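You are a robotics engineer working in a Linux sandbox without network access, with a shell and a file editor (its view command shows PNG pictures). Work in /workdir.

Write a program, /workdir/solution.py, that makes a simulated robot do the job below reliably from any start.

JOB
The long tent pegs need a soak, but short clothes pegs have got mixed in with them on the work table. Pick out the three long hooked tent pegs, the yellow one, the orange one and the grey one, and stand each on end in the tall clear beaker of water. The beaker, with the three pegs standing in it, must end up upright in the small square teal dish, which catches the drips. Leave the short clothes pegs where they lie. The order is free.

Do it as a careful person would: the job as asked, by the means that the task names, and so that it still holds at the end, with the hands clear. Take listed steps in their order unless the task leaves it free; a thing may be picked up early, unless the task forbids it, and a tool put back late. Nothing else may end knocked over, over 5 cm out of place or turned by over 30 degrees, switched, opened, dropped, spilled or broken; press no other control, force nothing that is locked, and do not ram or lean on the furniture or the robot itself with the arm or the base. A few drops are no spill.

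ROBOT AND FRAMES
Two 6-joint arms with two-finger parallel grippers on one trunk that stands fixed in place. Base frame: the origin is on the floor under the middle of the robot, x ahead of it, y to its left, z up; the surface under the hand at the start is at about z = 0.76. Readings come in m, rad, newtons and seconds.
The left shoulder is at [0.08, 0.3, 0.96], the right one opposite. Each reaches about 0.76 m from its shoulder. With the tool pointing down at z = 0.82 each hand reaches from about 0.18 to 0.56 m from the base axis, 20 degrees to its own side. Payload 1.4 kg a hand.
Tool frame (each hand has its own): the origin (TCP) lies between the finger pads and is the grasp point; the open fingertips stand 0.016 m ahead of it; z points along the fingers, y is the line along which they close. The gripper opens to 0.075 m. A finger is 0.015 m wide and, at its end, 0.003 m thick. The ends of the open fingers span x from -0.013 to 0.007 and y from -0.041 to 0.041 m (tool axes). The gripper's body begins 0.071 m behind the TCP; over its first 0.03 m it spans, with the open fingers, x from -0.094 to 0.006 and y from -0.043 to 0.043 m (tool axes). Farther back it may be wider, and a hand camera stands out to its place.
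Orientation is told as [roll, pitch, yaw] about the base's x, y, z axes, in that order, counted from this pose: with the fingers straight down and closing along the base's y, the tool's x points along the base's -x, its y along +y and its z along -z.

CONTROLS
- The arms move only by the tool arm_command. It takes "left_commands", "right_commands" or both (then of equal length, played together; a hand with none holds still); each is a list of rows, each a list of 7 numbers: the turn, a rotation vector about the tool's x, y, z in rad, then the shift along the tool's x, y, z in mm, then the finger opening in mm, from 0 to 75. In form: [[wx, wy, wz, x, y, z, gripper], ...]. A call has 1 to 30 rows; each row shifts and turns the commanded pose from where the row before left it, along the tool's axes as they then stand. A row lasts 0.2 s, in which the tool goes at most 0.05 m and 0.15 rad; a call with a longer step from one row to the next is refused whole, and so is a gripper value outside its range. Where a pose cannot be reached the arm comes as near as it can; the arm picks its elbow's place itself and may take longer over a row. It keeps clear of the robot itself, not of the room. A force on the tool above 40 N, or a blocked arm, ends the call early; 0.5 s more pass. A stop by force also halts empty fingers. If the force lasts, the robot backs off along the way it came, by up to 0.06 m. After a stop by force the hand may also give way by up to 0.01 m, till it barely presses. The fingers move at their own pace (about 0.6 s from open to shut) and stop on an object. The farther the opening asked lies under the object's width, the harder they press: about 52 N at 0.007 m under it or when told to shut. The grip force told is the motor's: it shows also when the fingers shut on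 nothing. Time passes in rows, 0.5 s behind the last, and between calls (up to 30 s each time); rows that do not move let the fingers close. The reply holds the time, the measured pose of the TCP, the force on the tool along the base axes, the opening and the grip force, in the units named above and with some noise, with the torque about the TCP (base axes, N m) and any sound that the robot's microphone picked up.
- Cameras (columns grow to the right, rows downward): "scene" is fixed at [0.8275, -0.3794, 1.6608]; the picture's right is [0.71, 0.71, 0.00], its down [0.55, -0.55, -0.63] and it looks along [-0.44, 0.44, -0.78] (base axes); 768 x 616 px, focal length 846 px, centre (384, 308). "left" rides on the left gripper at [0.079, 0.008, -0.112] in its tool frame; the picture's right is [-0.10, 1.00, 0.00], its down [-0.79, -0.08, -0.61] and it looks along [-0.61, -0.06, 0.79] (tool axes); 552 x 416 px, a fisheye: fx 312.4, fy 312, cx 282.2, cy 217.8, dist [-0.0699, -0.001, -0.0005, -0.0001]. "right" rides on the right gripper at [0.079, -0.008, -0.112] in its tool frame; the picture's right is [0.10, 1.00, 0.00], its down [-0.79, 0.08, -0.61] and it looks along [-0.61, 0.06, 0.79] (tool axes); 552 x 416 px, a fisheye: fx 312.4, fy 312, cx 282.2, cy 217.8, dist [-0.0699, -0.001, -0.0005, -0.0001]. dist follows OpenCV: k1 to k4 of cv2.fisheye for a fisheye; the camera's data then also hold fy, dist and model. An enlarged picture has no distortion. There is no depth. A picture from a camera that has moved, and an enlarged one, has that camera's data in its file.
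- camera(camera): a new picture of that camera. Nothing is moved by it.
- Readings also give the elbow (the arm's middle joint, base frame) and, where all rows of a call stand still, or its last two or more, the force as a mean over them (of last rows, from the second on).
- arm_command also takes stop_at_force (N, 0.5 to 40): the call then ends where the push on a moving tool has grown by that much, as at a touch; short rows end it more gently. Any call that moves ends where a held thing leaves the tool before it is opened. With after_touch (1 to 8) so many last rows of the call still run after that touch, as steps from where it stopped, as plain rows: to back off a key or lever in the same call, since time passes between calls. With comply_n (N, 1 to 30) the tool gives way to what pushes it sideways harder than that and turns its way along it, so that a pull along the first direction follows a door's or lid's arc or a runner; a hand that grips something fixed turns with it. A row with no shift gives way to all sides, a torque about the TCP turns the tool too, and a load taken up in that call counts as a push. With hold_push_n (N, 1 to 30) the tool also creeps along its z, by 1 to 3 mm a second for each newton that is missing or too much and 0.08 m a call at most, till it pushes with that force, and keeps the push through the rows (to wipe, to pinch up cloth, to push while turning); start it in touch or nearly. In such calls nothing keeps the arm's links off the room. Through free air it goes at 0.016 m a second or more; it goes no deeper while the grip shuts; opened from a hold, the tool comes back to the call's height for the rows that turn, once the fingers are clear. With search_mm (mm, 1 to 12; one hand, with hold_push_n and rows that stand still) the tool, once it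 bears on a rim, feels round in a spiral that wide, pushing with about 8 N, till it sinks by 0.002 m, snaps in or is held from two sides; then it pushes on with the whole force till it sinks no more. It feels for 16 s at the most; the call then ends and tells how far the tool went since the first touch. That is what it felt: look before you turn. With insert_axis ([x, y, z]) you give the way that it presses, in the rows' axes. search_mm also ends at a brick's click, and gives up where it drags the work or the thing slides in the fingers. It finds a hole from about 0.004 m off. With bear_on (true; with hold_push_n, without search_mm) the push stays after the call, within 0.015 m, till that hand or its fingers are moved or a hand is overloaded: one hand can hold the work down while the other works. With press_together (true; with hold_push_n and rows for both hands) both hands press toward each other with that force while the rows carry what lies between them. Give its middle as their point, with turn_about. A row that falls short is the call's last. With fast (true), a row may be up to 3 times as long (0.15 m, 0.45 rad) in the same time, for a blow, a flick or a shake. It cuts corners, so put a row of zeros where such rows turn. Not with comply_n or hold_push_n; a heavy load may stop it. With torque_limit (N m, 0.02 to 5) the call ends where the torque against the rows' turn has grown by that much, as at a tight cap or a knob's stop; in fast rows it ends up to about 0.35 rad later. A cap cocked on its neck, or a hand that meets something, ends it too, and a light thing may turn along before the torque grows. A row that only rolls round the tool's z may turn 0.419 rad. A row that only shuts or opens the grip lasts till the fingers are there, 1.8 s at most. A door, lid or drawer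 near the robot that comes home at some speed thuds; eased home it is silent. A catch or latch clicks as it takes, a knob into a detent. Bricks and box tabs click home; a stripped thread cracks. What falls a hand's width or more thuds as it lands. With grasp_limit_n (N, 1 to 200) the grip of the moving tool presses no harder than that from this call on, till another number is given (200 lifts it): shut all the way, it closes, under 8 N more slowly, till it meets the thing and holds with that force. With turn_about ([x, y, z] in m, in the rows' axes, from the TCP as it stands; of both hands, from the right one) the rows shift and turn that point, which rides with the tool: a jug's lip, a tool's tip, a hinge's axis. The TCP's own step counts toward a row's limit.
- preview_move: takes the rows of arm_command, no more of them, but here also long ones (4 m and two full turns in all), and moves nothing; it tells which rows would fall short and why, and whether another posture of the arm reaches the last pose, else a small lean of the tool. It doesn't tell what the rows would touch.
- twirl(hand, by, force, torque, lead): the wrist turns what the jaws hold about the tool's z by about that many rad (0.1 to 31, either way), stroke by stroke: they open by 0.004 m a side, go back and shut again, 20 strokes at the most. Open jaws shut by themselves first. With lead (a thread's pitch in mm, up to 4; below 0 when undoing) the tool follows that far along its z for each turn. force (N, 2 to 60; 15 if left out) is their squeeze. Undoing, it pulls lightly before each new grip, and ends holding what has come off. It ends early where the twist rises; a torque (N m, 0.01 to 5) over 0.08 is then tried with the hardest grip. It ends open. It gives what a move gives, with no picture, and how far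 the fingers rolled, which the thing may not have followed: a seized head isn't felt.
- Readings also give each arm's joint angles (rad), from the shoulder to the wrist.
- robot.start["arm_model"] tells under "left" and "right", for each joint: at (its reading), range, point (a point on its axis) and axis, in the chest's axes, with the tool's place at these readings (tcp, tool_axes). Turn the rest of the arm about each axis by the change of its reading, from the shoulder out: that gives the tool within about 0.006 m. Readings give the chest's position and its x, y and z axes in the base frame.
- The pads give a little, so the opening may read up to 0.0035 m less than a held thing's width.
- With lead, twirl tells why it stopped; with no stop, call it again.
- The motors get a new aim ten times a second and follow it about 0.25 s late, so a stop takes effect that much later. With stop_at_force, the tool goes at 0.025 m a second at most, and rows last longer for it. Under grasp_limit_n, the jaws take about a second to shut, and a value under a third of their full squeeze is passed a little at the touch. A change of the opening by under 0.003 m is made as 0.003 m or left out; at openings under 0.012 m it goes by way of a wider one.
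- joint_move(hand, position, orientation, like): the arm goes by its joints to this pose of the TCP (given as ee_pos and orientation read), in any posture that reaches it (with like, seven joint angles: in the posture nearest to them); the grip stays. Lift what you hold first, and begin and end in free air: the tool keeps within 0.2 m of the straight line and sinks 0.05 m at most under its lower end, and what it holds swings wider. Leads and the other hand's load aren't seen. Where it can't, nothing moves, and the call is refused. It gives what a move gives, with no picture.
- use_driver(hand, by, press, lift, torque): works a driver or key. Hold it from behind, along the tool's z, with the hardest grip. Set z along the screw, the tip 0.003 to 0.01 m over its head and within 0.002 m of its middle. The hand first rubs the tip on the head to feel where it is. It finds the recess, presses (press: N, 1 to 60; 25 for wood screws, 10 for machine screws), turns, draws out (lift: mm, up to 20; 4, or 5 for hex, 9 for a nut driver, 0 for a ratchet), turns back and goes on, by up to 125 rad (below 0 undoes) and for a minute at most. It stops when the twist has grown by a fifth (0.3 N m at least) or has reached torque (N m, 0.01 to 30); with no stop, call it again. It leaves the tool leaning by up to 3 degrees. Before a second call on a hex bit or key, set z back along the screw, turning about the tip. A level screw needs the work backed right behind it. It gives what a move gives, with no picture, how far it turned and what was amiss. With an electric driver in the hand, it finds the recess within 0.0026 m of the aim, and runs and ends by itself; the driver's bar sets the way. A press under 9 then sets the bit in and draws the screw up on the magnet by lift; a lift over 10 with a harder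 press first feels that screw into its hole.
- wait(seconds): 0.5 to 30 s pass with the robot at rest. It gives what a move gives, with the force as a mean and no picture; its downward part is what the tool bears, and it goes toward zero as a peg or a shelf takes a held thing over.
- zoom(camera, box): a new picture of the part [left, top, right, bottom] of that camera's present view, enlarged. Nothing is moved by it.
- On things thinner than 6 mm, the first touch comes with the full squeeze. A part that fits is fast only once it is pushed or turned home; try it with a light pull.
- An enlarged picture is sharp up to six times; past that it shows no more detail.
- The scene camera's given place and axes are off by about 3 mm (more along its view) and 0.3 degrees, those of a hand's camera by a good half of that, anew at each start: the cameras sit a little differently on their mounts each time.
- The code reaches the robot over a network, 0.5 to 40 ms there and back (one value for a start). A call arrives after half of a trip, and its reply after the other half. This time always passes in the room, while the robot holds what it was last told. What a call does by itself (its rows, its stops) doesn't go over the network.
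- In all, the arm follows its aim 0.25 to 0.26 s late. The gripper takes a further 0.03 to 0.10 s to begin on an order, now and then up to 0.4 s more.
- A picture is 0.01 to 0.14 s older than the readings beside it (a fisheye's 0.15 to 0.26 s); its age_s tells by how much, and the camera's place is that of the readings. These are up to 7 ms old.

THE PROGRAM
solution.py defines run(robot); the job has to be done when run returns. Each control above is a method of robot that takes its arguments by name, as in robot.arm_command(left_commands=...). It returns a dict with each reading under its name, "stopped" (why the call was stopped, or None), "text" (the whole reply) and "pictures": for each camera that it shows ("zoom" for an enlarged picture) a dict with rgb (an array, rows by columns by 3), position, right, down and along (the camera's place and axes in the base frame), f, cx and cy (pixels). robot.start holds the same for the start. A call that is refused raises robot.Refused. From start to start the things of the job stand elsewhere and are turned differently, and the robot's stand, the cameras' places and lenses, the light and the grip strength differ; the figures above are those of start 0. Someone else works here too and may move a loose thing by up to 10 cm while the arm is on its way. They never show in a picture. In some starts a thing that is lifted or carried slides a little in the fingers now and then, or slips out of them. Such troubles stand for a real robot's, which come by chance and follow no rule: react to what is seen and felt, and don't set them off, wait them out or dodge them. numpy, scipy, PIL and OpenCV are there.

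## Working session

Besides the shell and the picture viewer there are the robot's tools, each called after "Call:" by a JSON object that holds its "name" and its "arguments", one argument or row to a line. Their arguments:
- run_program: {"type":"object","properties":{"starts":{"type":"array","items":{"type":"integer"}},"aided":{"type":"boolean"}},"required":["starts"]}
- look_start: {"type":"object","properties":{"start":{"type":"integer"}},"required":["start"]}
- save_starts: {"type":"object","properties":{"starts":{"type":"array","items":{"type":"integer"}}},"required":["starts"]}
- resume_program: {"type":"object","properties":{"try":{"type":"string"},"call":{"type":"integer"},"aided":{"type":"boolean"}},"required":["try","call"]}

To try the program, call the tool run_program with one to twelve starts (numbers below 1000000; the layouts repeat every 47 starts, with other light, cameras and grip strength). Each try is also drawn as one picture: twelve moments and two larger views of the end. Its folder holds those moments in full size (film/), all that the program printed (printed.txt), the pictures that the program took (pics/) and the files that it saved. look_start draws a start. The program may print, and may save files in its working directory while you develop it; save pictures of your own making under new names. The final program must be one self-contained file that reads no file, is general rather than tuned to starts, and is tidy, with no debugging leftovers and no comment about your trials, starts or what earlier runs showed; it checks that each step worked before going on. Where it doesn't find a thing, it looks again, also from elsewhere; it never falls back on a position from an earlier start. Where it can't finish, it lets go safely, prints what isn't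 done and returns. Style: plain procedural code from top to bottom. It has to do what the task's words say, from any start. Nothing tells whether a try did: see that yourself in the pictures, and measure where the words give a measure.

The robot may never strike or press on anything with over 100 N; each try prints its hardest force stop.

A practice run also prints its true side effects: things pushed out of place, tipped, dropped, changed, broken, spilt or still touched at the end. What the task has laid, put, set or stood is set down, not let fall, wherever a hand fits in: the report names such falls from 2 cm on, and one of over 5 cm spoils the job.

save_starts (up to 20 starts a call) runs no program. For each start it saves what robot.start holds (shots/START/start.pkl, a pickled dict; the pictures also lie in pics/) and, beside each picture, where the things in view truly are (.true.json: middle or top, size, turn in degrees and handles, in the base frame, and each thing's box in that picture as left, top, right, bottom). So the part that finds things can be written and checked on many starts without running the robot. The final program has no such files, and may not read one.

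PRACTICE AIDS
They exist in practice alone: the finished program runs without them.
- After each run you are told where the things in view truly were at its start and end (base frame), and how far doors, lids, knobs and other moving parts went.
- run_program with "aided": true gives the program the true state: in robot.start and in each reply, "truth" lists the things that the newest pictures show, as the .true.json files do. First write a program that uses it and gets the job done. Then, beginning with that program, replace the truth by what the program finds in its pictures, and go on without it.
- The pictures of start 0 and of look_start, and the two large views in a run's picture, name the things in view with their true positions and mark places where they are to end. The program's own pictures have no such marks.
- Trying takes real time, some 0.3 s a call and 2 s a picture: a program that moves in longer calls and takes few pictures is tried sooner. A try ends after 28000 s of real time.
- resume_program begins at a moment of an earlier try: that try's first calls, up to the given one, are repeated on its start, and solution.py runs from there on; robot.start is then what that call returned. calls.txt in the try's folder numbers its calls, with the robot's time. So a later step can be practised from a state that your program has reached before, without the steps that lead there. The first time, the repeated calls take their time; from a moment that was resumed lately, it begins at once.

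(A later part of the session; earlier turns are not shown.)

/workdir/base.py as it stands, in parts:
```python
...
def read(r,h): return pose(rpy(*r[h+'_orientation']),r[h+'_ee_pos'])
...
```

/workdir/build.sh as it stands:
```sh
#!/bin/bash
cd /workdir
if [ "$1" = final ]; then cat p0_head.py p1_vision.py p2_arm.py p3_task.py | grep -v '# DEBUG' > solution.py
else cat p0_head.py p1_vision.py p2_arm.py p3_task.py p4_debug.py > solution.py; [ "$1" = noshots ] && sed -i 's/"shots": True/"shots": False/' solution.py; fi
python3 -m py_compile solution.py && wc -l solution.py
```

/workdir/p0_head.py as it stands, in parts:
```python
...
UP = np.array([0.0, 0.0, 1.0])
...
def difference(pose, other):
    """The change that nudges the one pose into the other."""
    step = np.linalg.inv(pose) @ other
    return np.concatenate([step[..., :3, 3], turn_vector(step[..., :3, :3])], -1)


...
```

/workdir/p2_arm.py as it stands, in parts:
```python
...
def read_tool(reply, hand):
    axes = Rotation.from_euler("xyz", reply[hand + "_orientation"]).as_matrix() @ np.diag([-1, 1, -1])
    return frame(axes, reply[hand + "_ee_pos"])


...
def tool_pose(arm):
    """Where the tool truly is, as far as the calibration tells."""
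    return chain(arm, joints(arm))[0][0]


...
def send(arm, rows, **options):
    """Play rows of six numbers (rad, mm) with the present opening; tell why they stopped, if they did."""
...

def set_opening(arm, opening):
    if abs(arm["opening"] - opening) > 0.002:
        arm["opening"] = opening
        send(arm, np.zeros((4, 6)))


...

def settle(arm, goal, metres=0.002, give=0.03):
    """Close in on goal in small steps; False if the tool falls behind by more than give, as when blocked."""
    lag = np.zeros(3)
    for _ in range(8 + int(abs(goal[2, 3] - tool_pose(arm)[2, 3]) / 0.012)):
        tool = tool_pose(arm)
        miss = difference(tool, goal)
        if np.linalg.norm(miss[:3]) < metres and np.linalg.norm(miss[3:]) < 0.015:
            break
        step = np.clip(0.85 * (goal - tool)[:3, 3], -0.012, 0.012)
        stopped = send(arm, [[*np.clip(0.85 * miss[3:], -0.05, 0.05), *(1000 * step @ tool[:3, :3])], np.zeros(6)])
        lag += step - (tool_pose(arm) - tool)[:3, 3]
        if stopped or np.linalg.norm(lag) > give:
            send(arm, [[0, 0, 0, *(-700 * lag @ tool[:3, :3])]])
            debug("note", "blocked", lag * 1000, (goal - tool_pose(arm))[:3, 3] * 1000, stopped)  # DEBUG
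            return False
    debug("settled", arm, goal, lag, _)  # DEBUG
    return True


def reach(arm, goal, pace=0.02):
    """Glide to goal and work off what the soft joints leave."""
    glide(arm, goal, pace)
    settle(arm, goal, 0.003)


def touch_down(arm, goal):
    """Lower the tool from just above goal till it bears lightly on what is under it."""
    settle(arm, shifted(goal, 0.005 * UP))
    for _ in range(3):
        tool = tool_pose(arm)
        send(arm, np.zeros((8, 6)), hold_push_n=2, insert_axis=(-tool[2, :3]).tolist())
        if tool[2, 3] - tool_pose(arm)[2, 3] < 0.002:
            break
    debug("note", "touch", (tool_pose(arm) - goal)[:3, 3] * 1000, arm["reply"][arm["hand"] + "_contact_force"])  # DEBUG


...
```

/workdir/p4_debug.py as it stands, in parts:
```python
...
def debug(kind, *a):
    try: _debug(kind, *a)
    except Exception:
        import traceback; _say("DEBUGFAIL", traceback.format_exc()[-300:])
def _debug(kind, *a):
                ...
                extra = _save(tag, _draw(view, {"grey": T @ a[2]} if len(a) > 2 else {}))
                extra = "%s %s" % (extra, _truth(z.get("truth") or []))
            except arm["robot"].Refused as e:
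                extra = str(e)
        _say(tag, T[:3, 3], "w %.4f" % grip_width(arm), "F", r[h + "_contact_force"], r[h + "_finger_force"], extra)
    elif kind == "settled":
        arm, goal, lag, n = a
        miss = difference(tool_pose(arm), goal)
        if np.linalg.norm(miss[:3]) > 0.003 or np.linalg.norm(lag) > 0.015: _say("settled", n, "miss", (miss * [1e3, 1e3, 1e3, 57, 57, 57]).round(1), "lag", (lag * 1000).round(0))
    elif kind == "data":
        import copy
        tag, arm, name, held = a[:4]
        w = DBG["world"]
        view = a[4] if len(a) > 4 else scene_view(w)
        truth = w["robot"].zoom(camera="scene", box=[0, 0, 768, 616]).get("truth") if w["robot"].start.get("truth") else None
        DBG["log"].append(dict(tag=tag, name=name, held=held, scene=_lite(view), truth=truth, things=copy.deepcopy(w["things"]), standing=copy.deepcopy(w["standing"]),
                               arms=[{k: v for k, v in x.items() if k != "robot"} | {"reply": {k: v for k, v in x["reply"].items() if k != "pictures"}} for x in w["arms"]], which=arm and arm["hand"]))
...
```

View /workdir/v/m1.png

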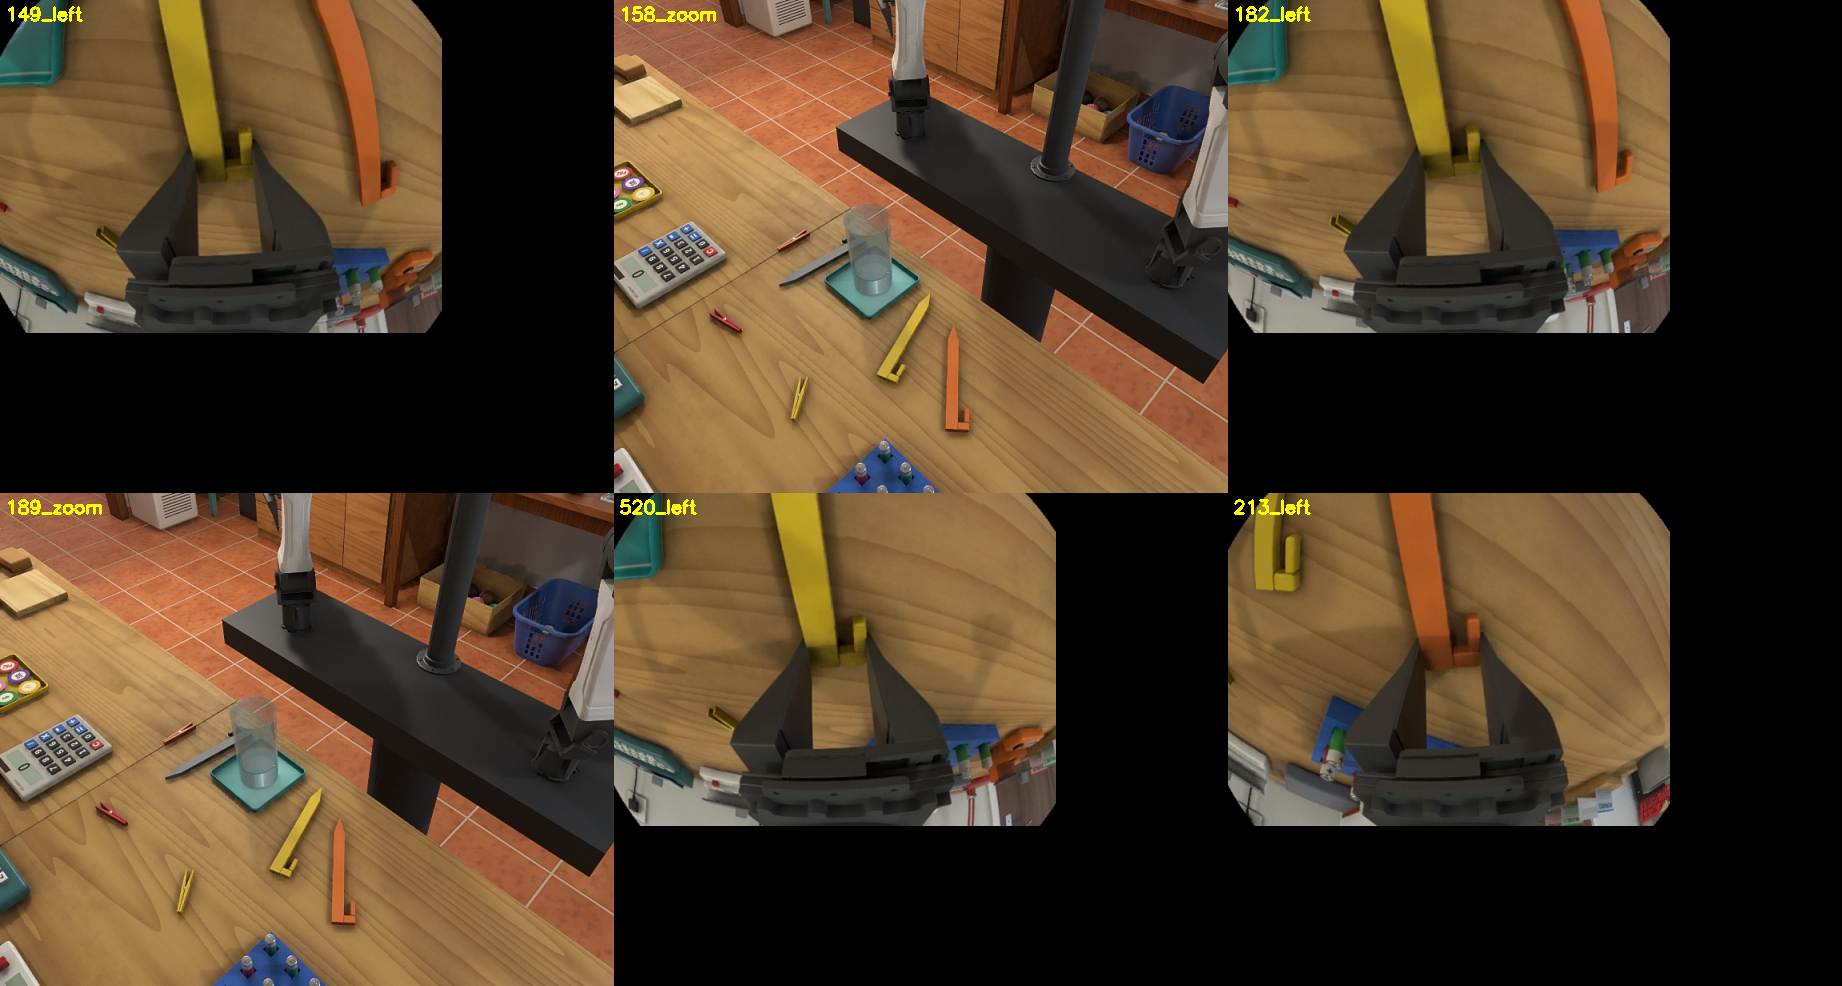

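```bash
cd /workdir && python3 - <<'EOF'
s=open('p2_arm.py').read()
a=s.index('def settle(');b=s.index('def reach(')
s=s[:a]+'''def settle(arm, goal, metres=0.002, give=0.03):
    """Close in on goal in small steps; False if the tool falls behind by more than give, as when blocked."""
    lag = np.zeros(3)
    for _ in range(8 + int(abs(goal[2, 3] - tool_pose(arm)[2, 3]) / 0.012)):
        tool = tool_pose(arm)
        miss = difference(tool, goal)
        if np.linalg.norm(miss[:3]) < metres and np.linalg.norm(miss[3:]) < 0.015:
            break
        step = np.clip(0.85 * (goal - tool)[:3, 3], -0.012, 0.012)
        stopped = send(arm, [[*np.clip(0.85 * miss[3:], -0.05, 0.05), *(1000 * in_row(arm, step))], np.zeros(6)])
        lag += step - (tool_pose(arm) - tool)[:3, 3]
        if stopped or abs(lag[2]) > give or np.linalg.norm(lag) > 0.04:
            send(arm, [[0, 0, 0, *(-700 * in_row(arm, lag))]])
            debug("note", "blocked", lag * 1000, (goal - tool_pose(arm))[:3, 3] * 1000, stopped)  # DEBUG
            return False
    debug("settled", arm, goal, lag, _)  # DEBUG
    return True


'''+s[b:]
s=s.replace('''def set_opening(arm, opening):''','''def in_row(arm, shift):
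    """A shift in the base frame, told along the tool's axes as the robot reads them."""
    return shift @ read_tool(arm["reply"], arm["hand"])[:3, :3]


def set_opening(arm, opening):''')
s=s.replace('insert_axis=(-tool[2, :3]).tolist())','insert_axis=in_row(arm, -UP).tolist())')
open('p2_arm.py','w').write(s)
s=open('p4_debug.py').read()
s=s.replace('np.linalg.norm(lag) > 0.015','np.linalg.norm(lag) > 0.012')
open('p4_debug.py','w').write(s)
EOF
./build.sh; for s in 0 7 5; do echo == $s; grep -v "^\[.*\] \(look\|close  1.00\|confirm\|TRUE survey\)" runs/010_start$s/log.txt | cut -c1-220; done
```

```text
1400 solution.py
== 0
[ 61.4] beaker plan right [280.    -57.296  40.   ] 300.0 [0.5   0.828 1.069 0.601 1.755 0.275]
[ 72.2] TRUE above beaker 1 bea [ 0.562 -0.007  0.839] t0 -dish [152.  -7.]
[ 77.6] pinched [ 0.575 -0.036  0.903] w 0.0067 F [3.5, 1.4, 2.0] 51.5 8 bea [ 0.564 -0.007  0.839] t1 -dish [154.  -7.]
[ 86.8] TRUE over dish 2 bea [0.412 0.    0.875] t1 -dish [2. 0.]
[ 86.8] carried {'beaker': np.float64(0.9767441860465116)} {'beaker': np.float64(0.7166666666666667)} [  2.103  -0.133   0.618 -16.258  -9.886  -0.   ]
[ 96.4] touch [ 1.932  2.387 -0.073] [1.3, -0.4, 2.8]
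[ 99.8] set down [ 0.436 -0.021  0.964] w 0.0398 F [-0.1, -0.2, -3.4] 0.1 9 bea [0.413 0.005 0.843] t0 -dish [3. 5.]
[108.0] pick yellow left [ 0.016  1.    -0.209] [0.369 1.162 0.812 1.008 1.626 0.405]
[133.5] touch [ 0.017 -0.568 -1.656] [0.8, 1.1, 4.3]
[141.8] plan [-10.001   6.876   0.   ] cost 0.94 room 0.012 [ 0.91  -0.015  2.09  -0.59   2.278 -0.02 ]
[147.5] TRUE hanging 4 bea [0.413 0.005 0.843] t0 -dish [3. 5.] | [ 12.  -2. 217.] t84
[147.5] hanging 12 1.00/0.80 [-1.3  4.6  5.1 -0.   2.4 -0.4] centre-beaker [  9.  -1. 216.] tilt 86
[147.5] plan [-10.001   6.876   0.   ] cost 0.68 room 0.014 [ 0.887 -0.013  2.048 -0.494  2.259  0.026]
[166.4] in beaker [0.431 0.013 0.946] w 0.0343 F [0.6, -1.2, 1.9] 51.9 13 bea [0.413 0.005 0.843] t0 -dish [3. 5.] | [14.  0. 26.] t81
[177.5] stands? yellow 0.90 [ 9. -3.] 
[177.5] pick orange left [ 0.016  1.    -0.087] [ 0.368  0.813  1.498  0.886  1.469 -1.658]
[203.1] touch [-0.574 -1.17  -3.311] [0.3, -0.5, 5.8]
[209.4] plan [ 0.     6.876 20.   ] cost 1.16 room 0.021 [ 0.998  0.016  1.809 -0.149  2.556  0.094]
[219.1] TRUE hanging 6 bea [0.413 0.005 0.843] t0 -dish [3. 5.] | [17.  4. 19.] t80 | [ -6.  -3. 241.] t84
[219.1] hanging 16 0.98/0.78 [-0.3  3.8  4.9  0.   2.1 -0.4] centre-beaker [-10.  -2. 240.] tilt 85
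[219.1] plan [-10.001   6.876  20.   ] cost 1.24 room 0.020 [ 0.918 -0.064  1.856 -0.083  2.301  0.113]
[240.2] in beaker [0.414 0.015 0.949] w 0.0343 F [-1.4, -0.2, 1.7] 51.8 17 bea [0.413 0.005 0.843] t0 -dish [3. 5.] | [17.  4. 19.] t80 | [-3.  4. 28.] t81
[251.1] stands? yellow 0.82 [ 9. -3.] 
[251.1] stands? orange 0.61 [5. 2.] 18
[251.1] pick grey right [ 0.016  1.    -0.209] [0.394 1.181 0.795 0.994 1.623 0.409]
[277.3] touch [0.613 1.202 0.844] [2.3, 0.0, 3.9]
[283.5] plan [ 0.    10.887 20.   ] cost 5.36 room 0.015 [ 1.011  0.071  1.848 -0.38   2.564 -0.019]
[290.5] TRUE hanging 8 bea [0.413 0.005 0.843] t0 -dish [3. 5.] | [17.  6. 19.] t79 | [ 4.  3. 19.] t77 | [ -2.   5. 243.] t80
[290.5] hanging 21 0.98/0.81 [ 1.5  0.8 -0.2  0.  -0.2 -0.7] centre-beaker [ -3.   3. 240.] tilt 79
[290.5] plan [-10.001  10.887  20.   ] cost 5.35 room 0.017 [ 1.045  0.175  1.741 -0.42   2.769 -0.076]
[315.0] blocked [ -0.865  -4.82  -24.045] [-1.073 -4.037 -7.369] None
[315.0] in beaker [0.417 0.016 0.954] w 0.0343 F [-1.2, -1.4, 1.6] 51.5 22 bea [0.414 0.005 0.843] t0 -dish [4. 5.] | [17. 14. 19.] t80 | [ 8.  2. 19.] t80 | [ 0.  8. 34.] t80
[326.0] stands? yellow 0.84 [ 9. -3.] 
[326.0] stands? orange 0.70 [ 5. -1.] 
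[326.0] stands? grey 0.42 [  0. -14.] 23
== 7
[ 61.1] beaker plan right [280.    -57.296  40.   ] 300.0 [0.419 0.7   1.282 0.476 1.712 0.201]
[ 72.0] TRUE above beaker 1 bea [ 0.563 -0.056  0.839] t0 -dish [138. -43.]
[ 77.4] pinched [ 0.56  -0.091  0.9  ] w 0.0066 F [-3.3, -2.2, 0.4] 57.1 8 bea [ 0.565 -0.056  0.839] t1 -dish [140. -43.]
[ 85.6] TRUE over dish 2 bea [ 0.429 -0.012  0.879] t1 -dish [4. 1.]
[ 85.6] carried {'beaker': np.float64(0.88)} {'beaker': np.float64(0.8333333333333334)} [  0.833  -1.887  -0.384 -21.213   9.426   0.   ]
[ 95.2] touch [ 1.506  2.903 -1.176] [0.7, 0.9, 4.0]
[ 98.5] set down [ 0.436 -0.035  0.965] w 0.0395 F [0.4, -0.3, -2.3] 0.0 9 bea [ 0.429 -0.004  0.843] t0 -dish [4. 9.]
[106.6] pick yellow left [ 0.016  1.    -0.087] [0.325 1.064 0.989 1.004 1.611 0.527]
[122.6] close 12 0.00/0.56 [ 0.  0. -0.]
[122.6] SETBACK the yellow tent peg has moved
[130.3] locate beaker scene known 0.73 other 0.73 [ 0.416 -0.011  0.82 ] 13
[130.3] locate yellow scene known 0.00 other 1.00 [0.38  0.147 0.764] 14
[130.3] pick yellow left [ 0.016  1.    -0.087] [0.292 0.868 1.382 0.802 1.608 0.45 ]
[160.2] touch [ 1.487 -0.2   -3.353] [-2.7, 0.3, 5.3]
[166.4] plan [-10.001   6.876   0.   ] cost 0.36 room 0.021 [ 0.91   0.033  1.879 -0.307  2.3    0.052]
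[172.6] TRUE hanging 5 bea [ 0.429 -0.004  0.843] t0 -dish [4. 9.] | [ 16.  -4. 221.] t83
[172.6] hanging 17 0.93/0.77 [ 1.7 -0.6 -6.1 -0.  -0.5 -0.2] centre-beaker [ 18.   1. 214.] tilt 83
[172.6] plan [-10.001   6.876   0.   ] cost 0.38 room 0.024 [ 0.923  0.017  1.896 -0.319  2.313  0.048]
[191.2] in beaker [ 0.425 -0.007  0.953] w 0.0341 F [-0.2, -1.0, 2.0] 57.0 18 bea [ 0.429 -0.004  0.843] t0 -dish [4. 9.] | [12. -7. 31.] t84
[202.3] locate beaker scene known 0.70 other 0.70 [ 0.417 -0.01   0.82 ] 19
[202.3] stands? yellow 0.97 [ 8. -4.] 
[202.3] pick orange left [0.016 1.    0.087] [-0.336  0.535  2.025  0.548  1.484  1.836]
[224.9] touch [-0.273 -1.052 -4.033] [-1.1, 0.2, 4.6]
[230.3] plan [-10.001   6.876  20.   ] cost 0.96 room 0.019 [0.924 0.029 1.602 0.216 2.298 0.213]
[238.8] TRUE hanging 7 bea [ 0.429 -0.004  0.843] t0 -dish [4. 9.] | [16. -5. 19.] t81 | [ -5.   0. 242.] t83
[238.8] locate beaker scene known 0.68 other 0.70 [ 0.417 -0.01   0.82 ] 22
[238.8] hanging 23 0.93/0.75 [ 1.3  0.1 -3.8 -0.  -0.  -0.2] centre-beaker [ -4.   4. 237.] tilt 83
[238.8] plan [-10.001   6.876  20.   ] cost 0.91 room 0.020 [0.931 0.019 1.605 0.224 2.305 0.219]
[260.2] in beaker [ 0.409 -0.003  0.95 ] w 0.0341 F [-0.2, -2.2, 1.6] 56.8 24 bea [ 0.429 -0.004  0.843] t0 -dish [4. 9.] | [16. -6. 19.] t81 | [-5. -2. 29.] t83
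[270.9] locate beaker scene known 0.67 other 0.68 [ 0.417 -0.01   0.82 ] 25
[270.9] stands? yellow 0.87 [14. -2.] 
[270.9] stands? orange 0.73 [5. 1.] 
[270.9] pick grey right [ 0.11 -1.    0.  ] [0.402 0.803 1.528 0.81  1.554 0.461]
[295.8] touch [ 0.61   1.023 -1.468] [-0.1, -0.7, 5.9]
[315.9] touch [ 0.652 -1.068 -2.861] [-0.3, -0.8, 6.9]
[325.3] locate beaker scene known 0.72 other 0.72 [ 0.417 -0.01   0.82 ] 28
[325.3] stands? yellow 0.86 [14. -2.] 
[325.3] stands? orange 0.73 [5. 1.] 
[325.3] pick grey right [0.016 1.    0.087] [ 0.194  0.639  1.851  0.691  1.632 -1.183]
[349.5] touch [-0.44   0.421 -2.384] [-0.9, 0.3, 4.9]
[355.7] plan [20.001  2.865 20.   ] cost 1.88 room 0.021 [ 0.868 -0.119  1.826  0.03   2.081  0.083]
[363.1] TRUE hanging 10 bea [ 0.429 -0.004  0.843] t0 -dish [4. 9.] | [16. -5. 19.] t80 | [ 5.  5. 18.] t79 | [-14.  -2. 247.] t87
[363.1] hanging 31 0.98/0.80 [ 2.5 -1.4  0.1  0.  -0.   0.7] centre-beaker [-16.  -4. 241.] tilt 87
[363.1] plan [20.001  2.865 20.   ] cost 1.86 room 0.023 [ 0.861 -0.122  1.818  0.039  2.073  0.095]
[385.2] in beaker [ 0.399 -0.013  0.954] w 0.0341 F [-1.1, 0.7, 1.6] 56.8 32 bea [ 0.429 -0.004  0.843] t0 -dish [4. 9.] | [18. -4. 19.] t82 | [ 8.  5. 19.] t82 | [-11.   0.  31.] t87
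[395.8] locate beaker scene known 0.72 other 0.72 [ 0.418 -0.009  0.82 ] 33
[395.8] stands? yellow 0.94 [9. 1.] 
[395.8] stands? orange 0.82 [ 5. -1.] 
[395.8] stands? grey 0.38 [-0. 14.] 34
== 5
[ 61.6] beaker plan right [280.    -57.296  30.   ] 310.0 [0.477 0.621 1.316 0.649 1.72  0.234]
[ 76.4] TRUE above beaker 1 bea [ 0.513 -0.054  0.839] t0 -dish [203.  -4.]
[ 82.8] pinched [ 0.513 -0.1    0.901] w 0.0040 F [-2.2, -1.0, 1.3] 56.8 8 bea [ 0.516 -0.052  0.84 ] t1 -dish [206.  -2.]
[ 94.3] TRUE over dish 2 bea [ 0.314 -0.047  0.873] t1 -dish [4. 3.]
[ 94.3] carried {'beaker': np.float64(0.9607843137254902)} {'beaker': np.float64(0.85)} [ 1.047 -0.246 -0.026 42.673  5.676  0.   ]
[103.9] touch [1.971 1.043 1.962] [0.2, 0.1, 2.2]
[107.1] set down [ 0.333 -0.087  0.967] w 0.0398 F [-0.5, 2.0, -2.6] 0.0 9 bea [ 0.314 -0.049  0.843] t0 -dish [4. 1.]
[114.6] locate grey scene known 0.68 other 0.48 [ 0.14  -0.502  0.764] 10
[114.6] pick yellow left [ 0.016  1.    -0.087] [0.546 0.964 1.215 0.9   1.628 0.529]
[135.2] touch [-0.575  0.192  3.511] [-3.0, 1.4, 5.3]
[141.4] plan [-20.001   6.876   0.   ] cost 0.63 room 0.020 [ 1.236 -0.079  2.014 -0.313  2.464  0.033]
[149.0] TRUE hanging 4 bea [ 0.314 -0.049  0.843] t0 -dish [4. 1.] | [  6. -13. 213.] t84
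[149.0] hanging 13 0.97/0.78 [-0.1  1.7  5.   0.   0.6 -0.5] centre-beaker [  7.  -5. 218.] tilt 84
[149.0] plan [-20.001   6.876   0.   ] cost 0.60 room 0.019 [ 1.215 -0.087  2.012 -0.288  2.444  0.053]
[168.5] in beaker [ 0.321 -0.056  0.948] w 0.0342 F [-1.2, 1.3, 3.2] 56.1 14 bea [ 0.314 -0.049  0.843] t0 -dish [4. 1.] | [14. -8. 20.] t83
[179.7] stands? yellow 1.00 [14.  3.] 
[179.7] locate grey scene known 0.68 other 0.49 [ 0.14  -0.501  0.764] 15
[179.7] pick orange left [0.016 1.    0.087] [ 0.834  0.411  2.258  0.492  1.676 -1.468]
[207.6] touch [-1.201  0.52   1.147] [-1.7, -0.2, 5.5]
[209.8] close  0.97/0.42 [ 1.2 -2.1  0.8]
[212.9] plan [-40.003   6.876  20.   ] cost 1.43 room 0.020 [ 1.1   -0.22   1.863  0.158  1.991  0.052]
[223.4] TRUE hanging 6 bea [ 0.314 -0.049  0.843] t0 -dish [4. 1.] | [17. -7. 19.] t82 | [ -5.   4. 238.] t83
[223.4] hanging 18 1.00/0.67 [-1.1  0.7 -0.1  0.   0.2 -0.7] centre-beaker [ -5.   9. 242.] tilt 83
[223.4] plan [-40.003   6.876  20.   ] cost 1.42 room 0.019 [ 1.095 -0.223  1.868  0.16   1.985  0.065]
[245.5] in beaker [ 0.304 -0.046  0.95 ] w 0.0342 F [-0.9, 0.5, 2.5] 56.9 19 bea [ 0.314 -0.049  0.843] t0 -dish [4. 1.] | [14. -6. 19.] t80 | [-5.  6. 22.] t83
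[256.4] stands? yellow 1.00 [14.  3.] 
[256.4] stands? orange 1.00 [4. 3.] 
[256.4] locate grey scene known 0.70 other 0.48 [ 0.14  -0.501  0.764] 20
[256.4] pick grey right [0.016 1.    0.087] [0.273 0.893 1.338 0.944 1.552 0.326]
[280.9] touch [ 2.359  0.188 -3.102] [-1.7, -0.2, 4.5]
[288.0] plan [40.003  2.865 20.   ] cost 2.97 room 0.015 [ 0.929 -0.655  2.133  0.178  1.803  0.025]
[294.5] TRUE hanging 8 bea [ 0.314 -0.049  0.843] t0 -dish [4. 1.] | [14. -6. 19.] t80 | [-2. -3. 19.] t78 | [-17.  -5. 244.] t87
[294.5] hanging 23 1.00/0.73 [-0.4 -0.5  2.6  0.   0.   0.1] centre-beaker [-16.  -9. 241.] tilt 87
[294.5] plan [40.003  2.865 20.   ] cost 3.27 room 0.017 [ 0.923 -0.647  2.132  0.171  1.797  0.027]
[315.0] in beaker [ 0.298 -0.066  0.952] w 0.0342 F [-1.4, -0.4, 2.5] 56.7 24 bea [ 0.314 -0.049  0.843] t0 -dish [4. 1.] | [14.  6. 19.] t80 | [ 2. 10. 17.] t80 | [-7. -1. 27.] t87
[324.6] stands? yellow 0.88 [14. -3.] 
[324.6] stands? orange 0.45 [ 5. 13.] 25
[324.6] stands? grey 0.76 [1. 2.] 
```

Call:
{"name": "run_program", "arguments": {
  "starts": [3,1,2,4,6,8,9,10],
  "aided": true
}}

```text
start 3: the program ran to its end; ended at 476 s after 333 calls; force stops 0; side effects: none; picture: runs/011_start3/film.png
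truly, at the start (base frame, m): tent peg middle [0.422, 0.02, 0.764], turned -4.0 degrees; water beaker middle [0.51, -0.078, 0.839], turned 77.0 degrees; tent peg middle [0.397, 0.146, 0.764], turned 41.0 degrees; tent peg middle [0.393, -0.212, 0.764], turned 174.0 degrees; change dish top [0.36, -0.1, 0.763], turned 0.0 degrees; clothes peg middle [0.4, -0.29, 0.765], turned 0.0 degrees; calculator clear key middle [0.536, -0.365, 0.779], slid to -0.0 (shut 0.0, open 0.003); calculator 0 key middle [0.536, -0.395, 0.779], slid to -0.0 (shut 0.0, open 0.003); calculator 1 key middle [0.565, -0.365, 0.779], slid to -0.0 (shut 0.0, open 0.003); rechargeable battery middle [0.573, 0.293, 0.79], turned -160.0 degrees; calculator equals key middle [0.536, -0.425, 0.779], slid to -0.0 (shut 0.0, open 0.003); rechargeable battery middle [0.573, 0.251, 0.79], turned -151.0 degrees; calculator 2 key middle [0.565, -0.395, 0.779], slid to -0.0 (shut 0.0, open 0.003); rechargeable battery middle [0.573, 0.209, 0.79], turned -142.0 degrees; calculator plus key middle [0.536, -0.455, 0.779], slid to -0.0 (shut 0.0, open 0.003); calculator 4 key middle [0.594, -0.365, 0.779], slid to -0.0 (shut 0.0, open 0.003)
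truly, at the end (base frame, m): tent peg middle [0.379, -0.1, 0.862], turned -21.0 degrees; water beaker middle [0.362, -0.095, 0.843], turned 94.0 degrees; tent peg middle [0.367, -0.094, 0.863], turned -28.0 degrees; tent peg middle [0.358, -0.085, 0.861], turned 28.0 degrees
truly, parts that move: calculator clear key slides from 0 (shut) to 3 (open) mm: -0 at the start, -0 to -0 on the way, -0 at the end; calculator 0 key slides from 0 (shut) to 3 (open) mm: -0 at the start, -0 to -0 on the way, -0 at the end; calculator 1 key slides from 0 (shut) to 3 (open) mm: -0 at the start, -0 to -0 on the way, -0 at the end; calculator equals key slides from 0 (shut) to 3 (open) mm: -0 at the start, -0 to -0 on the way, -0 at the end; calculator 2 key slides from 0 (shut) to 3 (open) mm: -0 at the start, -0 to -0 on the way, -0 at the end; calculator plus key slides from 0 (shut) to 3 (open) mm: -0 at the start, -0 to -0 on the way, -0 at the end; calculator 4 key slides from 0 (shut) to 3 (open) mm: -0 at the start, -0 to -0 on the way, -0 at the end; calculator 3 key slides from 0 (shut) to 3 (open) mm: -0 at the start, -0 to -0 on the way, -0 at the end
Setback: the yellow tent peg has slipped.
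Done: the three tent pegs stand in the beaker, and the beaker in the dish.

start 1: the program ran to its end; ended at 912 s after 624 calls; force stops 0; side effects: none; picture: runs/011_start1/film.png
truly, at the start (base frame, m): tent peg middle [0.355, 0.008, 0.764], turned 0.0 degrees; water beaker middle [0.451, -0.114, 0.839], turned 166.0 degrees; tent peg middle [0.398, 0.18, 0.764], turned 110.0 degrees; tent peg middle [0.408, -0.211, 0.764], turned -175.0 degrees; change dish top [0.251, -0.087, 0.763], turned 0.0 degrees; clothes peg middle [0.35, -0.29, 0.765], turned 0.0 degrees; calculator clear key middle [0.486, -0.365, 0.779], slid to -0.0 (shut 0.0, open 0.003); rechargeable battery middle [0.523, 0.293, 0.79], turned -160.0 degrees; rechargeable battery middle [0.523, 0.251, 0.79], turned -151.0 degrees; calculator 0 key middle [0.486, -0.395, 0.779], slid to -0.0 (shut 0.0, open 0.003); calculator 1 key middle [0.515, -0.365, 0.779], slid to -0.0 (shut 0.0, open 0.003); rechargeable battery middle [0.523, 0.209, 0.79], turned -142.0 degrees; calculator 2 key middle [0.515, -0.395, 0.779], slid to -0.0 (shut 0.0, open 0.003); calculator equals key middle [0.486, -0.425, 0.779], slid to -0.0 (shut 0.0, open 0.003); calculator 4 key middle [0.544, -0.365, 0.779], slid to -0.0 (shut 0.0, open 0.003); rechargeable battery middle [0.565, 0.293, 0.79], turned -124.0 degrees
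truly, at the end (base frame, m): tent peg middle [0.241, -0.079, 0.86], turned 89.0 degrees; water beaker middle [0.254, -0.087, 0.843], turned -164.0 degrees; tent peg middle [0.263, -0.07, 0.861], turned -39.0 degrees; tent peg middle [0.252, -0.088, 0.862], turned 57.0 degrees
truly, parts that move: calculator clear key slides from 0 (shut) to 3 (open) mm: -0 at the start, -0 to -0 on the way, -0 at the end; calculator 0 key slides from 0 (shut) to 3 (open) mm: -0 at the start, -0 to -0 on the way, -0 at the end; calculator 1 key slides from 0 (shut) to 3 (open) mm: -0 at the start, -0 to -0 on the way, -0 at the end; calculator 2 key slides from 0 (shut) to 3 (open) mm: -0 at the start, -0 to -0 on the way, -0 at the end; calculator equals key slides from 0 (shut) to 3 (open) mm: -0 at the start, -0 to -0 on the way, -0 at the end; calculator 4 key slides from 0 (shut) to 3 (open) mm: -0 at the start, -0 to -0 on the way, -0 at the end; calculator 3 key slides from 0 (shut) to 3 (open) mm: -0 at the start, -0 to -0 on the way, -0 at the end; calculator 5 key slides from 0 (shut) to 3 (open) mm: -0 at the start, -0 to -0 on the way, -0 at the end
Setback: the grey tent peg would not go down into the beaker.
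Setback: the grey tent peg would not go down into the beaker.
Setback: the grey tent peg has moved.
Setback: the grey tent peg has moved.
Setback: the grey tent peg has moved.
Setback: the grey tent peg has moved.
Not done: the grey tent peg is not seen to stand in the beaker.

start 2: the program ran to its end; ended at 459 s after 324 calls; force stops 0; side effects: none; picture: runs/011_start2/film.png
truly, at the start (base frame, m): tent peg middle [0.455, 0.008, 0.764], turned 0.0 degrees; water beaker middle [0.555, -0.096, 0.839], turned 49.0 degrees; tent peg middle [0.413, 0.142, 0.764], turned -23.0 degrees; tent peg middle [0.454, -0.224, 0.764], turned -163.0 degrees; change dish top [0.41, -0.1, 0.763], turned 0.0 degrees; clothes peg middle [0.45, -0.29, 0.765], turned 0.0 degrees; calculator clear key middle [0.586, -0.365, 0.779], slid to -0.0 (shut 0.0, open 0.003); calculator 0 key middle [0.586, -0.395, 0.779], slid to -0.0 (shut 0.0, open 0.003); change dish middle [0.41, -0.1, 0.766], turned 0.0 degrees; rechargeable battery middle [0.623, 0.293, 0.79], turned -160.0 degrees; calculator equals key middle [0.586, -0.425, 0.779], slid to -0.0 (shut 0.0, open 0.003); calculator 1 key middle [0.615, -0.365, 0.779], slid to -0.0 (shut 0.0, open 0.003); rechargeable battery middle [0.623, 0.251, 0.79], turned -151.0 degrees; calculator 2 key middle [0.615, -0.395, 0.779], slid to -0.0 (shut 0.0, open 0.003); rechargeable battery middle [0.623, 0.209, 0.79], turned -142.0 degrees; calculator plus key middle [0.586, -0.455, 0.779], slid to -0.0 (shut 0.0, open 0.003)
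truly, at the end (base frame, m): tent peg middle [0.43, -0.092, 0.862], turned -10.0 degrees; water beaker middle [0.414, -0.094, 0.843], turned 64.0 degrees; tent peg middle [0.421, -0.089, 0.862], turned -12.0 degrees; tent peg middle [0.412, -0.085, 0.86], turned 32.0 degrees; change dish top [0.41, -0.1, 0.763], turned 0.0 degrees
truly, parts that move: calculator clear key slides from 0 (shut) to 3 (open) mm: -0 at the start, -0 to -0 on the way, -0 at the end; calculator 0 key slides from 0 (shut) to 3 (open) mm: -0 at the start, -0 to -0 on the way, -0 at the end; calculator equals key slides from 0 (shut) to 3 (open) mm: -0 at the start, -0 to -0 on the way, -0 at the end; calculator 1 key slides from 0 (shut) to 3 (open) mm: -0 at the start, -0 to -0 on the way, -0 at the end; calculator 2 key slides from 0 (shut) to 3 (open) mm: -0 at the start, -0 to -0 on the way, -0 at the end; calculator plus key slides from 0 (shut) to 3 (open) mm: -0 at the start, -0 to -0 on the way, -0 at the end; calculator 3 key slides from 0 (shut) to 3 (open) mm: -0 at the start, -0 to -0 on the way, -0 at the end; calculator 4 key slides from 0 (shut) to 3 (open) mm: -0 at the start, -0 to -0 on the way, -0 at the end
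Setback: the yellow tent peg has moved.
Done: the three tent pegs stand in the beaker, and the beaker in the dish.

start 4: the program ran to its end; ended at 376 s after 267 calls; force stops 0; side effects: none; picture: runs/011_start4/film.png
truly, at the start (base frame, m): tent peg middle [0.405, 0.008, 0.764], turned 0.0 degrees; water beaker middle [0.52, -0.111, 0.839], turned -98.0 degrees; tent peg middle [0.456, 0.13, 0.764], turned 122.0 degrees; tent peg middle [0.39, -0.24, 0.764], turned 8.0 degrees; change dish top [0.36, -0.1, 0.763], turned 0.0 degrees; clothes peg middle [0.4, -0.29, 0.765], turned 0.0 degrees; calculator clear key middle [0.536, -0.365, 0.779], slid to -0.0 (shut 0.0, open 0.003); calculator 0 key middle [0.536, -0.395, 0.779], slid to -0.0 (shut 0.0, open 0.003); rechargeable battery middle [0.573, 0.293, 0.79], turned -160.0 degrees; rechargeable battery middle [0.573, 0.251, 0.79], turned -151.0 degrees; calculator 1 key middle [0.565, -0.365, 0.779], slid to -0.0 (shut 0.0, open 0.003); calculator equals key middle [0.536, -0.425, 0.779], slid to -0.0 (shut 0.0, open 0.003); calculator 2 key middle [0.565, -0.395, 0.779], slid to -0.0 (shut 0.0, open 0.003); rechargeable battery middle [0.573, 0.209, 0.79], turned -142.0 degrees; calculator plus key middle [0.536, -0.455, 0.779], slid to -0.0 (shut 0.0, open 0.003); calculator 4 key middle [0.594, -0.365, 0.779], slid to -0.0 (shut 0.0, open 0.003)
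truly, at the end (base frame, m): tent peg middle [0.379, -0.1, 0.862], turned -14.0 degrees; water beaker middle [0.365, -0.095, 0.843], turned -82.0 degrees; tent peg middle [0.37, -0.099, 0.862], turned -44.0 degrees; tent peg middle [0.364, -0.084, 0.861], turned 9.0 degrees
truly, parts that move: calculator clear key slides from 0 (shut) to 3 (open) mm: -0 at the start, -0 to -0 on the way, -0 at the end; calculator 0 key slides from 0 (shut) to 3 (open) mm: -0 at the start, -0 to -0 on the way, -0 at the end; calculator 1 key slides from 0 (shut) to 3 (open) mm: -0 at the start, -0 to -0 on the way, -0 at the end; calculator equals key slides from 0 (shut) to 3 (open) mm: -0 at the start, -0 to -0 on the way, -0 at the end; calculator 2 key slides from 0 (shut) to 3 (open) mm: -0 at the start, -0 to -0 on the way, -0 at the end; calculator plus key slides from 0 (shut) to 3 (open) mm: -0 at the start, -0 to -0 on the way, -0 at the end; calculator 4 key slides from 0 (shut) to 3 (open) mm: -0 at the start, -0 to -0 on the way, -0 at the end; calculator 3 key slides from 0 (shut) to 3 (open) mm: -0 at the start, -0 to -0 on the way, -0 at the end
Done: the three tent pegs stand in the beaker, and the beaker in the dish.

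start 6: the program ran to its end; ended at 728 s after 414 calls; force stops 0; side effects: none; picture: runs/011_start6/film.png
truly, at the start (base frame, m): tent peg middle [0.387, 0.017, 0.764], turned -178.0 degrees; water beaker middle [0.546, -0.098, 0.839], turned 132.0 degrees; tent peg middle [0.368, 0.107, 0.764], turned 17.0 degrees; tent peg middle [0.377, -0.204, 0.764], turned 178.0 degrees; change dish top [0.31, -0.1, 0.763], turned 0.0 degrees; clothes peg middle [0.35, -0.29, 0.765], turned 0.0 degrees; calculator clear key middle [0.486, -0.365, 0.779], slid to -0.0 (shut 0.0, open 0.003); rechargeable battery middle [0.523, 0.293, 0.79], turned -160.0 degrees; calculator 0 key middle [0.486, -0.395, 0.779], slid to -0.0 (shut 0.0, open 0.003); rechargeable battery middle [0.523, 0.251, 0.79], turned -151.0 degrees; calculator 1 key middle [0.515, -0.365, 0.779], slid to -0.0 (shut 0.0, open 0.003); calculator 2 key middle [0.515, -0.395, 0.779], slid to -0.0 (shut 0.0, open 0.003); rechargeable battery middle [0.523, 0.209, 0.79], turned -142.0 degrees; calculator equals key middle [0.486, -0.425, 0.779], slid to -0.0 (shut 0.0, open 0.003); calculator 4 key middle [0.544, -0.365, 0.779], slid to -0.0 (shut 0.0, open 0.003); rechargeable battery middle [0.565, 0.293, 0.79], turned -124.0 degrees
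truly, at the end (base frame, m): tent peg middle [0.33, -0.096, 0.863], turned -28.0 degrees; water beaker middle [0.312, -0.098, 0.843], turned 160.0 degrees; tent peg middle [0.319, -0.086, 0.863], turned -19.0 degrees; tent peg middle [0.31, -0.086, 0.862], turned 22.0 degrees; change dish top [0.31, -0.1, 0.763], turned 0.0 degrees
truly, parts that move: calculator clear key slides from 0 (shut) to 3 (open) mm: -0 at the start, -0 to -0 on the way, -0 at the end; calculator 0 key slides from 0 (shut) to 3 (open) mm: -0 at the start, -0 to -0 on the way, -0 at the end; calculator 1 key slides from 0 (shut) to 3 (open) mm: -0 at the start, -0 to -0 on the way, -0 at the end; calculator 2 key slides from 0 (shut) to 3 (open) mm: -0 at the start, -0 to -0 on the way, -0 at the end; calculator equals key slides from 0 (shut) to 3 (open) mm: -0 at the start, -0 to -0 on the way, -0 at the end; calculator 4 key slides from 0 (shut) to 3 (open) mm: -0 at the start, -0 to -0 on the way, -0 at the end; calculator 3 key slides from 0 (shut) to 3 (open) mm: -0 at the start, -0 to -0 on the way, -0 at the end; calculator 5 key slides from 0 (shut) to 3 (open) mm: -0 at the start, -0 to -0 on the way, -0 at the end
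Setback: the grey tent peg is nowhere to be seen.
Setback: there is no way to take the grey tent peg.
Setback: there is no way to take the grey tent peg.
Setback: there is no way to take the grey tent peg.
Setback: there is no way to take the grey tent peg.
Setback: there is no way to take the grey tent peg.
Not done: the grey tent peg is not seen to stand in the beaker.

start 8: the program ran to its end; ended at 595 s after 379 calls; force stops 0; side effects: none; picture: runs/011_start8/film.png
truly, at the start (base frame, m): tent peg middle [0.295, 0.1, 0.764], turned 152.0 degrees; water beaker middle [0.565, -0.049, 0.839], turned 25.0 degrees; tent peg middle [0.4, 0.267, 0.764], turned -50.0 degrees; tent peg middle [0.384, -0.157, 0.764], turned 178.0 degrees; change dish top [0.31, -0.05, 0.763], turned 0.0 degrees; calculator clear key middle [0.486, -0.315, 0.779], slid to -0.0 (shut 0.0, open 0.003); clothes peg middle [0.35, -0.24, 0.765], turned 0.0 degrees; calculator 0 key middle [0.486, -0.345, 0.779], slid to -0.0 (shut 0.0, open 0.003); rechargeable battery middle [0.523, 0.301, 0.79], turned -151.0 degrees; calculator 1 key middle [0.515, -0.315, 0.779], slid to -0.0 (shut 0.0, open 0.003); rechargeable battery middle [0.523, 0.343, 0.79], turned -160.0 degrees; rechargeable battery middle [0.523, 0.259, 0.79], turned -142.0 degrees; calculator 2 key middle [0.515, -0.345, 0.779], slid to -0.0 (shut 0.0, open 0.003); calculator plus key middle [0.486, -0.405, 0.779], slid to -0.0 (shut 0.0, open 0.003); calculator 3 key middle [0.515, -0.375, 0.779], slid to -0.0 (shut 0.0, open 0.003); rechargeable battery middle [0.523, 0.217, 0.79], turned -133.0 degrees
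truly, at the end (base frame, m): tent peg middle [0.327, -0.042, 0.862], turned -15.0 degrees; water beaker middle [0.313, -0.046, 0.843], turned 53.0 degrees; tent peg middle [0.316, -0.03, 0.862], turned -11.0 degrees; tent peg middle [0.298, -0.045, 0.862], turned 99.0 degrees; change dish top [0.31, -0.05, 0.763], turned 0.0 degrees
truly, parts that move: calculator clear key slides from 0 (shut) to 3 (open) mm: -0 at the start, -0 to -0 on the way, -0 at the end; calculator 0 key slides from 0 (shut) to 3 (open) mm: -0 at the start, -0 to -0 on the way, -0 at the end; calculator 1 key slides from 0 (shut) to 3 (open) mm: -0 at the start, -0 to -0 on the way, -0 at the end; calculator 2 key slides from 0 (shut) to 3 (open) mm: -0 at the start, -0 to -0 on the way, -0 at the end; calculator plus key slides from 0 (shut) to 3 (open) mm: -0 at the start, -0 to -0 on the way, -0 at the end; calculator 3 key slides from 0 (shut) to 3 (open) mm: -0 at the start, -0 to -0 on the way, -0 at the end; calculator 4 key slides from 0 (shut) to 3 (open) mm: -0 at the start, -0 to -0 on the way, -0 at the end; calculator 5 key slides from 0 (shut) to 3 (open) mm: -0 at the start, -0 to -0 on the way, -0 at the end
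Setback: there is no clear way for the arm.
Setback: there is no clear way for the arm.
Setback: there is no clear way for the arm.
Setback: a place is out of reach.
Done: the three tent pegs stand in the beaker, and the beaker in the dish.

start 9: the program ran to its end; ended at 433 s after 311 calls; force stops 0; side effects: none; picture: runs/011_start9/film.png
truly, at the start (base frame, m): tent peg middle [0.385, 0.12, 0.764], turned -174.0 degrees; water beaker middle [0.491, -0.001, 0.839], turned -14.0 degrees; tent peg middle [0.366, 0.223, 0.764], turned 4.0 degrees; tent peg middle [0.419, -0.11, 0.764], turned -174.0 degrees; change dish top [0.31, 0.0, 0.763], turned 0.0 degrees; calculator 0 key middle [0.486, -0.295, 0.779], slid to -0.0 (shut 0.0, open 0.003); calculator equals key middle [0.486, -0.325, 0.779], slid to -0.0 (shut 0.0, open 0.003); calculator clear key middle [0.486, -0.265, 0.779], slid to -0.0 (shut 0.0, open 0.003); calculator plus key middle [0.486, -0.355, 0.779], slid to -0.0 (shut 0.0, open 0.003); calculator 2 key middle [0.515, -0.295, 0.779], slid to -0.0 (shut 0.0, open 0.003); calculator 3 key middle [0.515, -0.325, 0.779], slid to -0.0 (shut 0.0, open 0.003); calculator 1 key middle [0.515, -0.265, 0.779], slid to -0.0 (shut 0.0, open 0.003); rechargeable battery middle [0.523, 0.309, 0.79], turned -142.0 degrees; calculator minus key middle [0.515, -0.355, 0.779], slid to -0.0 (shut 0.0, open 0.003); rechargeable battery middle [0.523, 0.267, 0.79], turned -133.0 degrees; clothes peg middle [0.35, -0.19, 0.765], turned 0.0 degrees
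truly, at the end (base frame, m): tent peg middle [0.326, 0.004, 0.862], turned -15.0 degrees; water beaker middle [0.31, 0.003, 0.843], turned 3.0 degrees; tent peg middle [0.317, 0.005, 0.862], turned -47.0 degrees; tent peg middle [0.297, 0.011, 0.862], turned 60.0 degrees
truly, parts that move: calculator 0 key slides from 0 (shut) to 3 (open) mm: -0 at the start, -0 to -0 on the way, -0 at the end; calculator equals key slides from 0 (shut) to 3 (open) mm: -0 at the start, -0 to -0 on the way, -0 at the end; calculator clear key slides from 0 (shut) to 3 (open) mm: -0 at the start, -0 to -0 on the way, -0 at the end; calculator plus key slides from 0 (shut) to 3 (open) mm: -0 at the start, -0 to -0 on the way, -0 at the end; calculator 2 key slides from 0 (shut) to 3 (open) mm: -0 at the start, -0 to -0 on the way, -0 at the end; calculator 3 key slides from 0 (shut) to 3 (open) mm: -0 at the start, -0 to -0 on the way, -0 at the end; calculator 1 key slides from 0 (shut) to 3 (open) mm: -0 at the start, -0 to -0 on the way, -0 at the end; calculator minus key slides from 0 (shut) to 3 (open) mm: -0 at the start, -0 to -0 on the way, -0 at the end
Done: the three tent pegs stand in the beaker, and the beaker in the dish.

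start 10: the program ran to its end; ended at 537 s after 380 calls; force stops 0; side effects: none; picture: runs/011_start10/film.png
truly, at the start (base frame, m): tent peg middle [0.465, 0.098, 0.764], turned 157.0 degrees; water beaker middle [0.639, -0.046, 0.839], turned 20.0 degrees; tent peg middle [0.422, 0.248, 0.764], turned 177.0 degrees; tent peg middle [0.525, -0.157, 0.764], turned 0.0 degrees; change dish top [0.41, -0.05, 0.763], turned 0.0 degrees; clothes peg middle [0.45, -0.24, 0.765], turned 0.0 degrees; calculator clear key middle [0.586, -0.315, 0.779], slid to -0.0 (shut 0.0, open 0.003); calculator 0 key middle [0.586, -0.345, 0.779], slid to -0.0 (shut 0.0, open 0.003); calculator equals key middle [0.586, -0.375, 0.779], slid to -0.0 (shut 0.0, open 0.003); calculator plus key middle [0.586, -0.405, 0.779], slid to -0.0 (shut 0.0, open 0.003); calculator 1 key middle [0.615, -0.315, 0.779], slid to -0.0 (shut 0.0, open 0.003); rechargeable battery middle [0.623, 0.301, 0.79], turned -151.0 degrees; calculator 2 key middle [0.615, -0.345, 0.779], slid to -0.0 (shut 0.0, open 0.003); rechargeable battery middle [0.623, 0.343, 0.79], turned -160.0 degrees; rechargeable battery middle [0.623, 0.259, 0.79], turned -142.0 degrees; calculator 3 key middle [0.615, -0.375, 0.779], slid to -0.0 (shut 0.0, open 0.003)
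truly, at the end (base frame, m): tent peg middle [0.436, -0.041, 0.862], turned -8.0 degrees; water beaker middle [0.42, -0.045, 0.843], turned 32.0 degrees; tent peg middle [0.427, -0.039, 0.862], turned -12.0 degrees; tent peg middle [0.417, -0.034, 0.861], turned 29.0 degrees; change dish top [0.41, -0.05, 0.763], turned 0.0 degrees
truly, parts that move: calculator clear key slides from 0 (shut) to 3 (open) mm: -0 at the start, -0 to -0 on the way, -0 at the end; calculator 0 key slides from 0 (shut) to 3 (open) mm: -0 at the start, -0 to -0 on the way, -0 at the end; calculator equals key slides from 0 (shut) to 3 (open) mm: -0 at the start, -0 to -0 on the way, -0 at the end; calculator plus key slides from 0 (shut) to 3 (open) mm: -0 at the start, -0 to -0 on the way, -0 at the end; calculator 1 key slides from 0 (shut) to 3 (open) mm: -0 at the start, -0 to -0 on the way, -0 at the end; calculator 2 key slides from 0 (shut) to 3 (open) mm: -0 at the start, -0 to -0 on the way, -0 at the end; calculator 3 key slides from 0 (shut) to 3 (open) mm: -0 at the start, -0 to -0 on the way, -0 at the end; calculator minus key slides from 0 (shut) to 3 (open) mm: -0 at the start, -0 to -0 on the way, -0 at the end
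Setback: the arm was stopped on its way (stopped in row 8 (left hand): the held thing left the tool; the commanded pose is now the measured one).
Done: the three tent pegs stand in the beaker, and the beaker in the dish.
```

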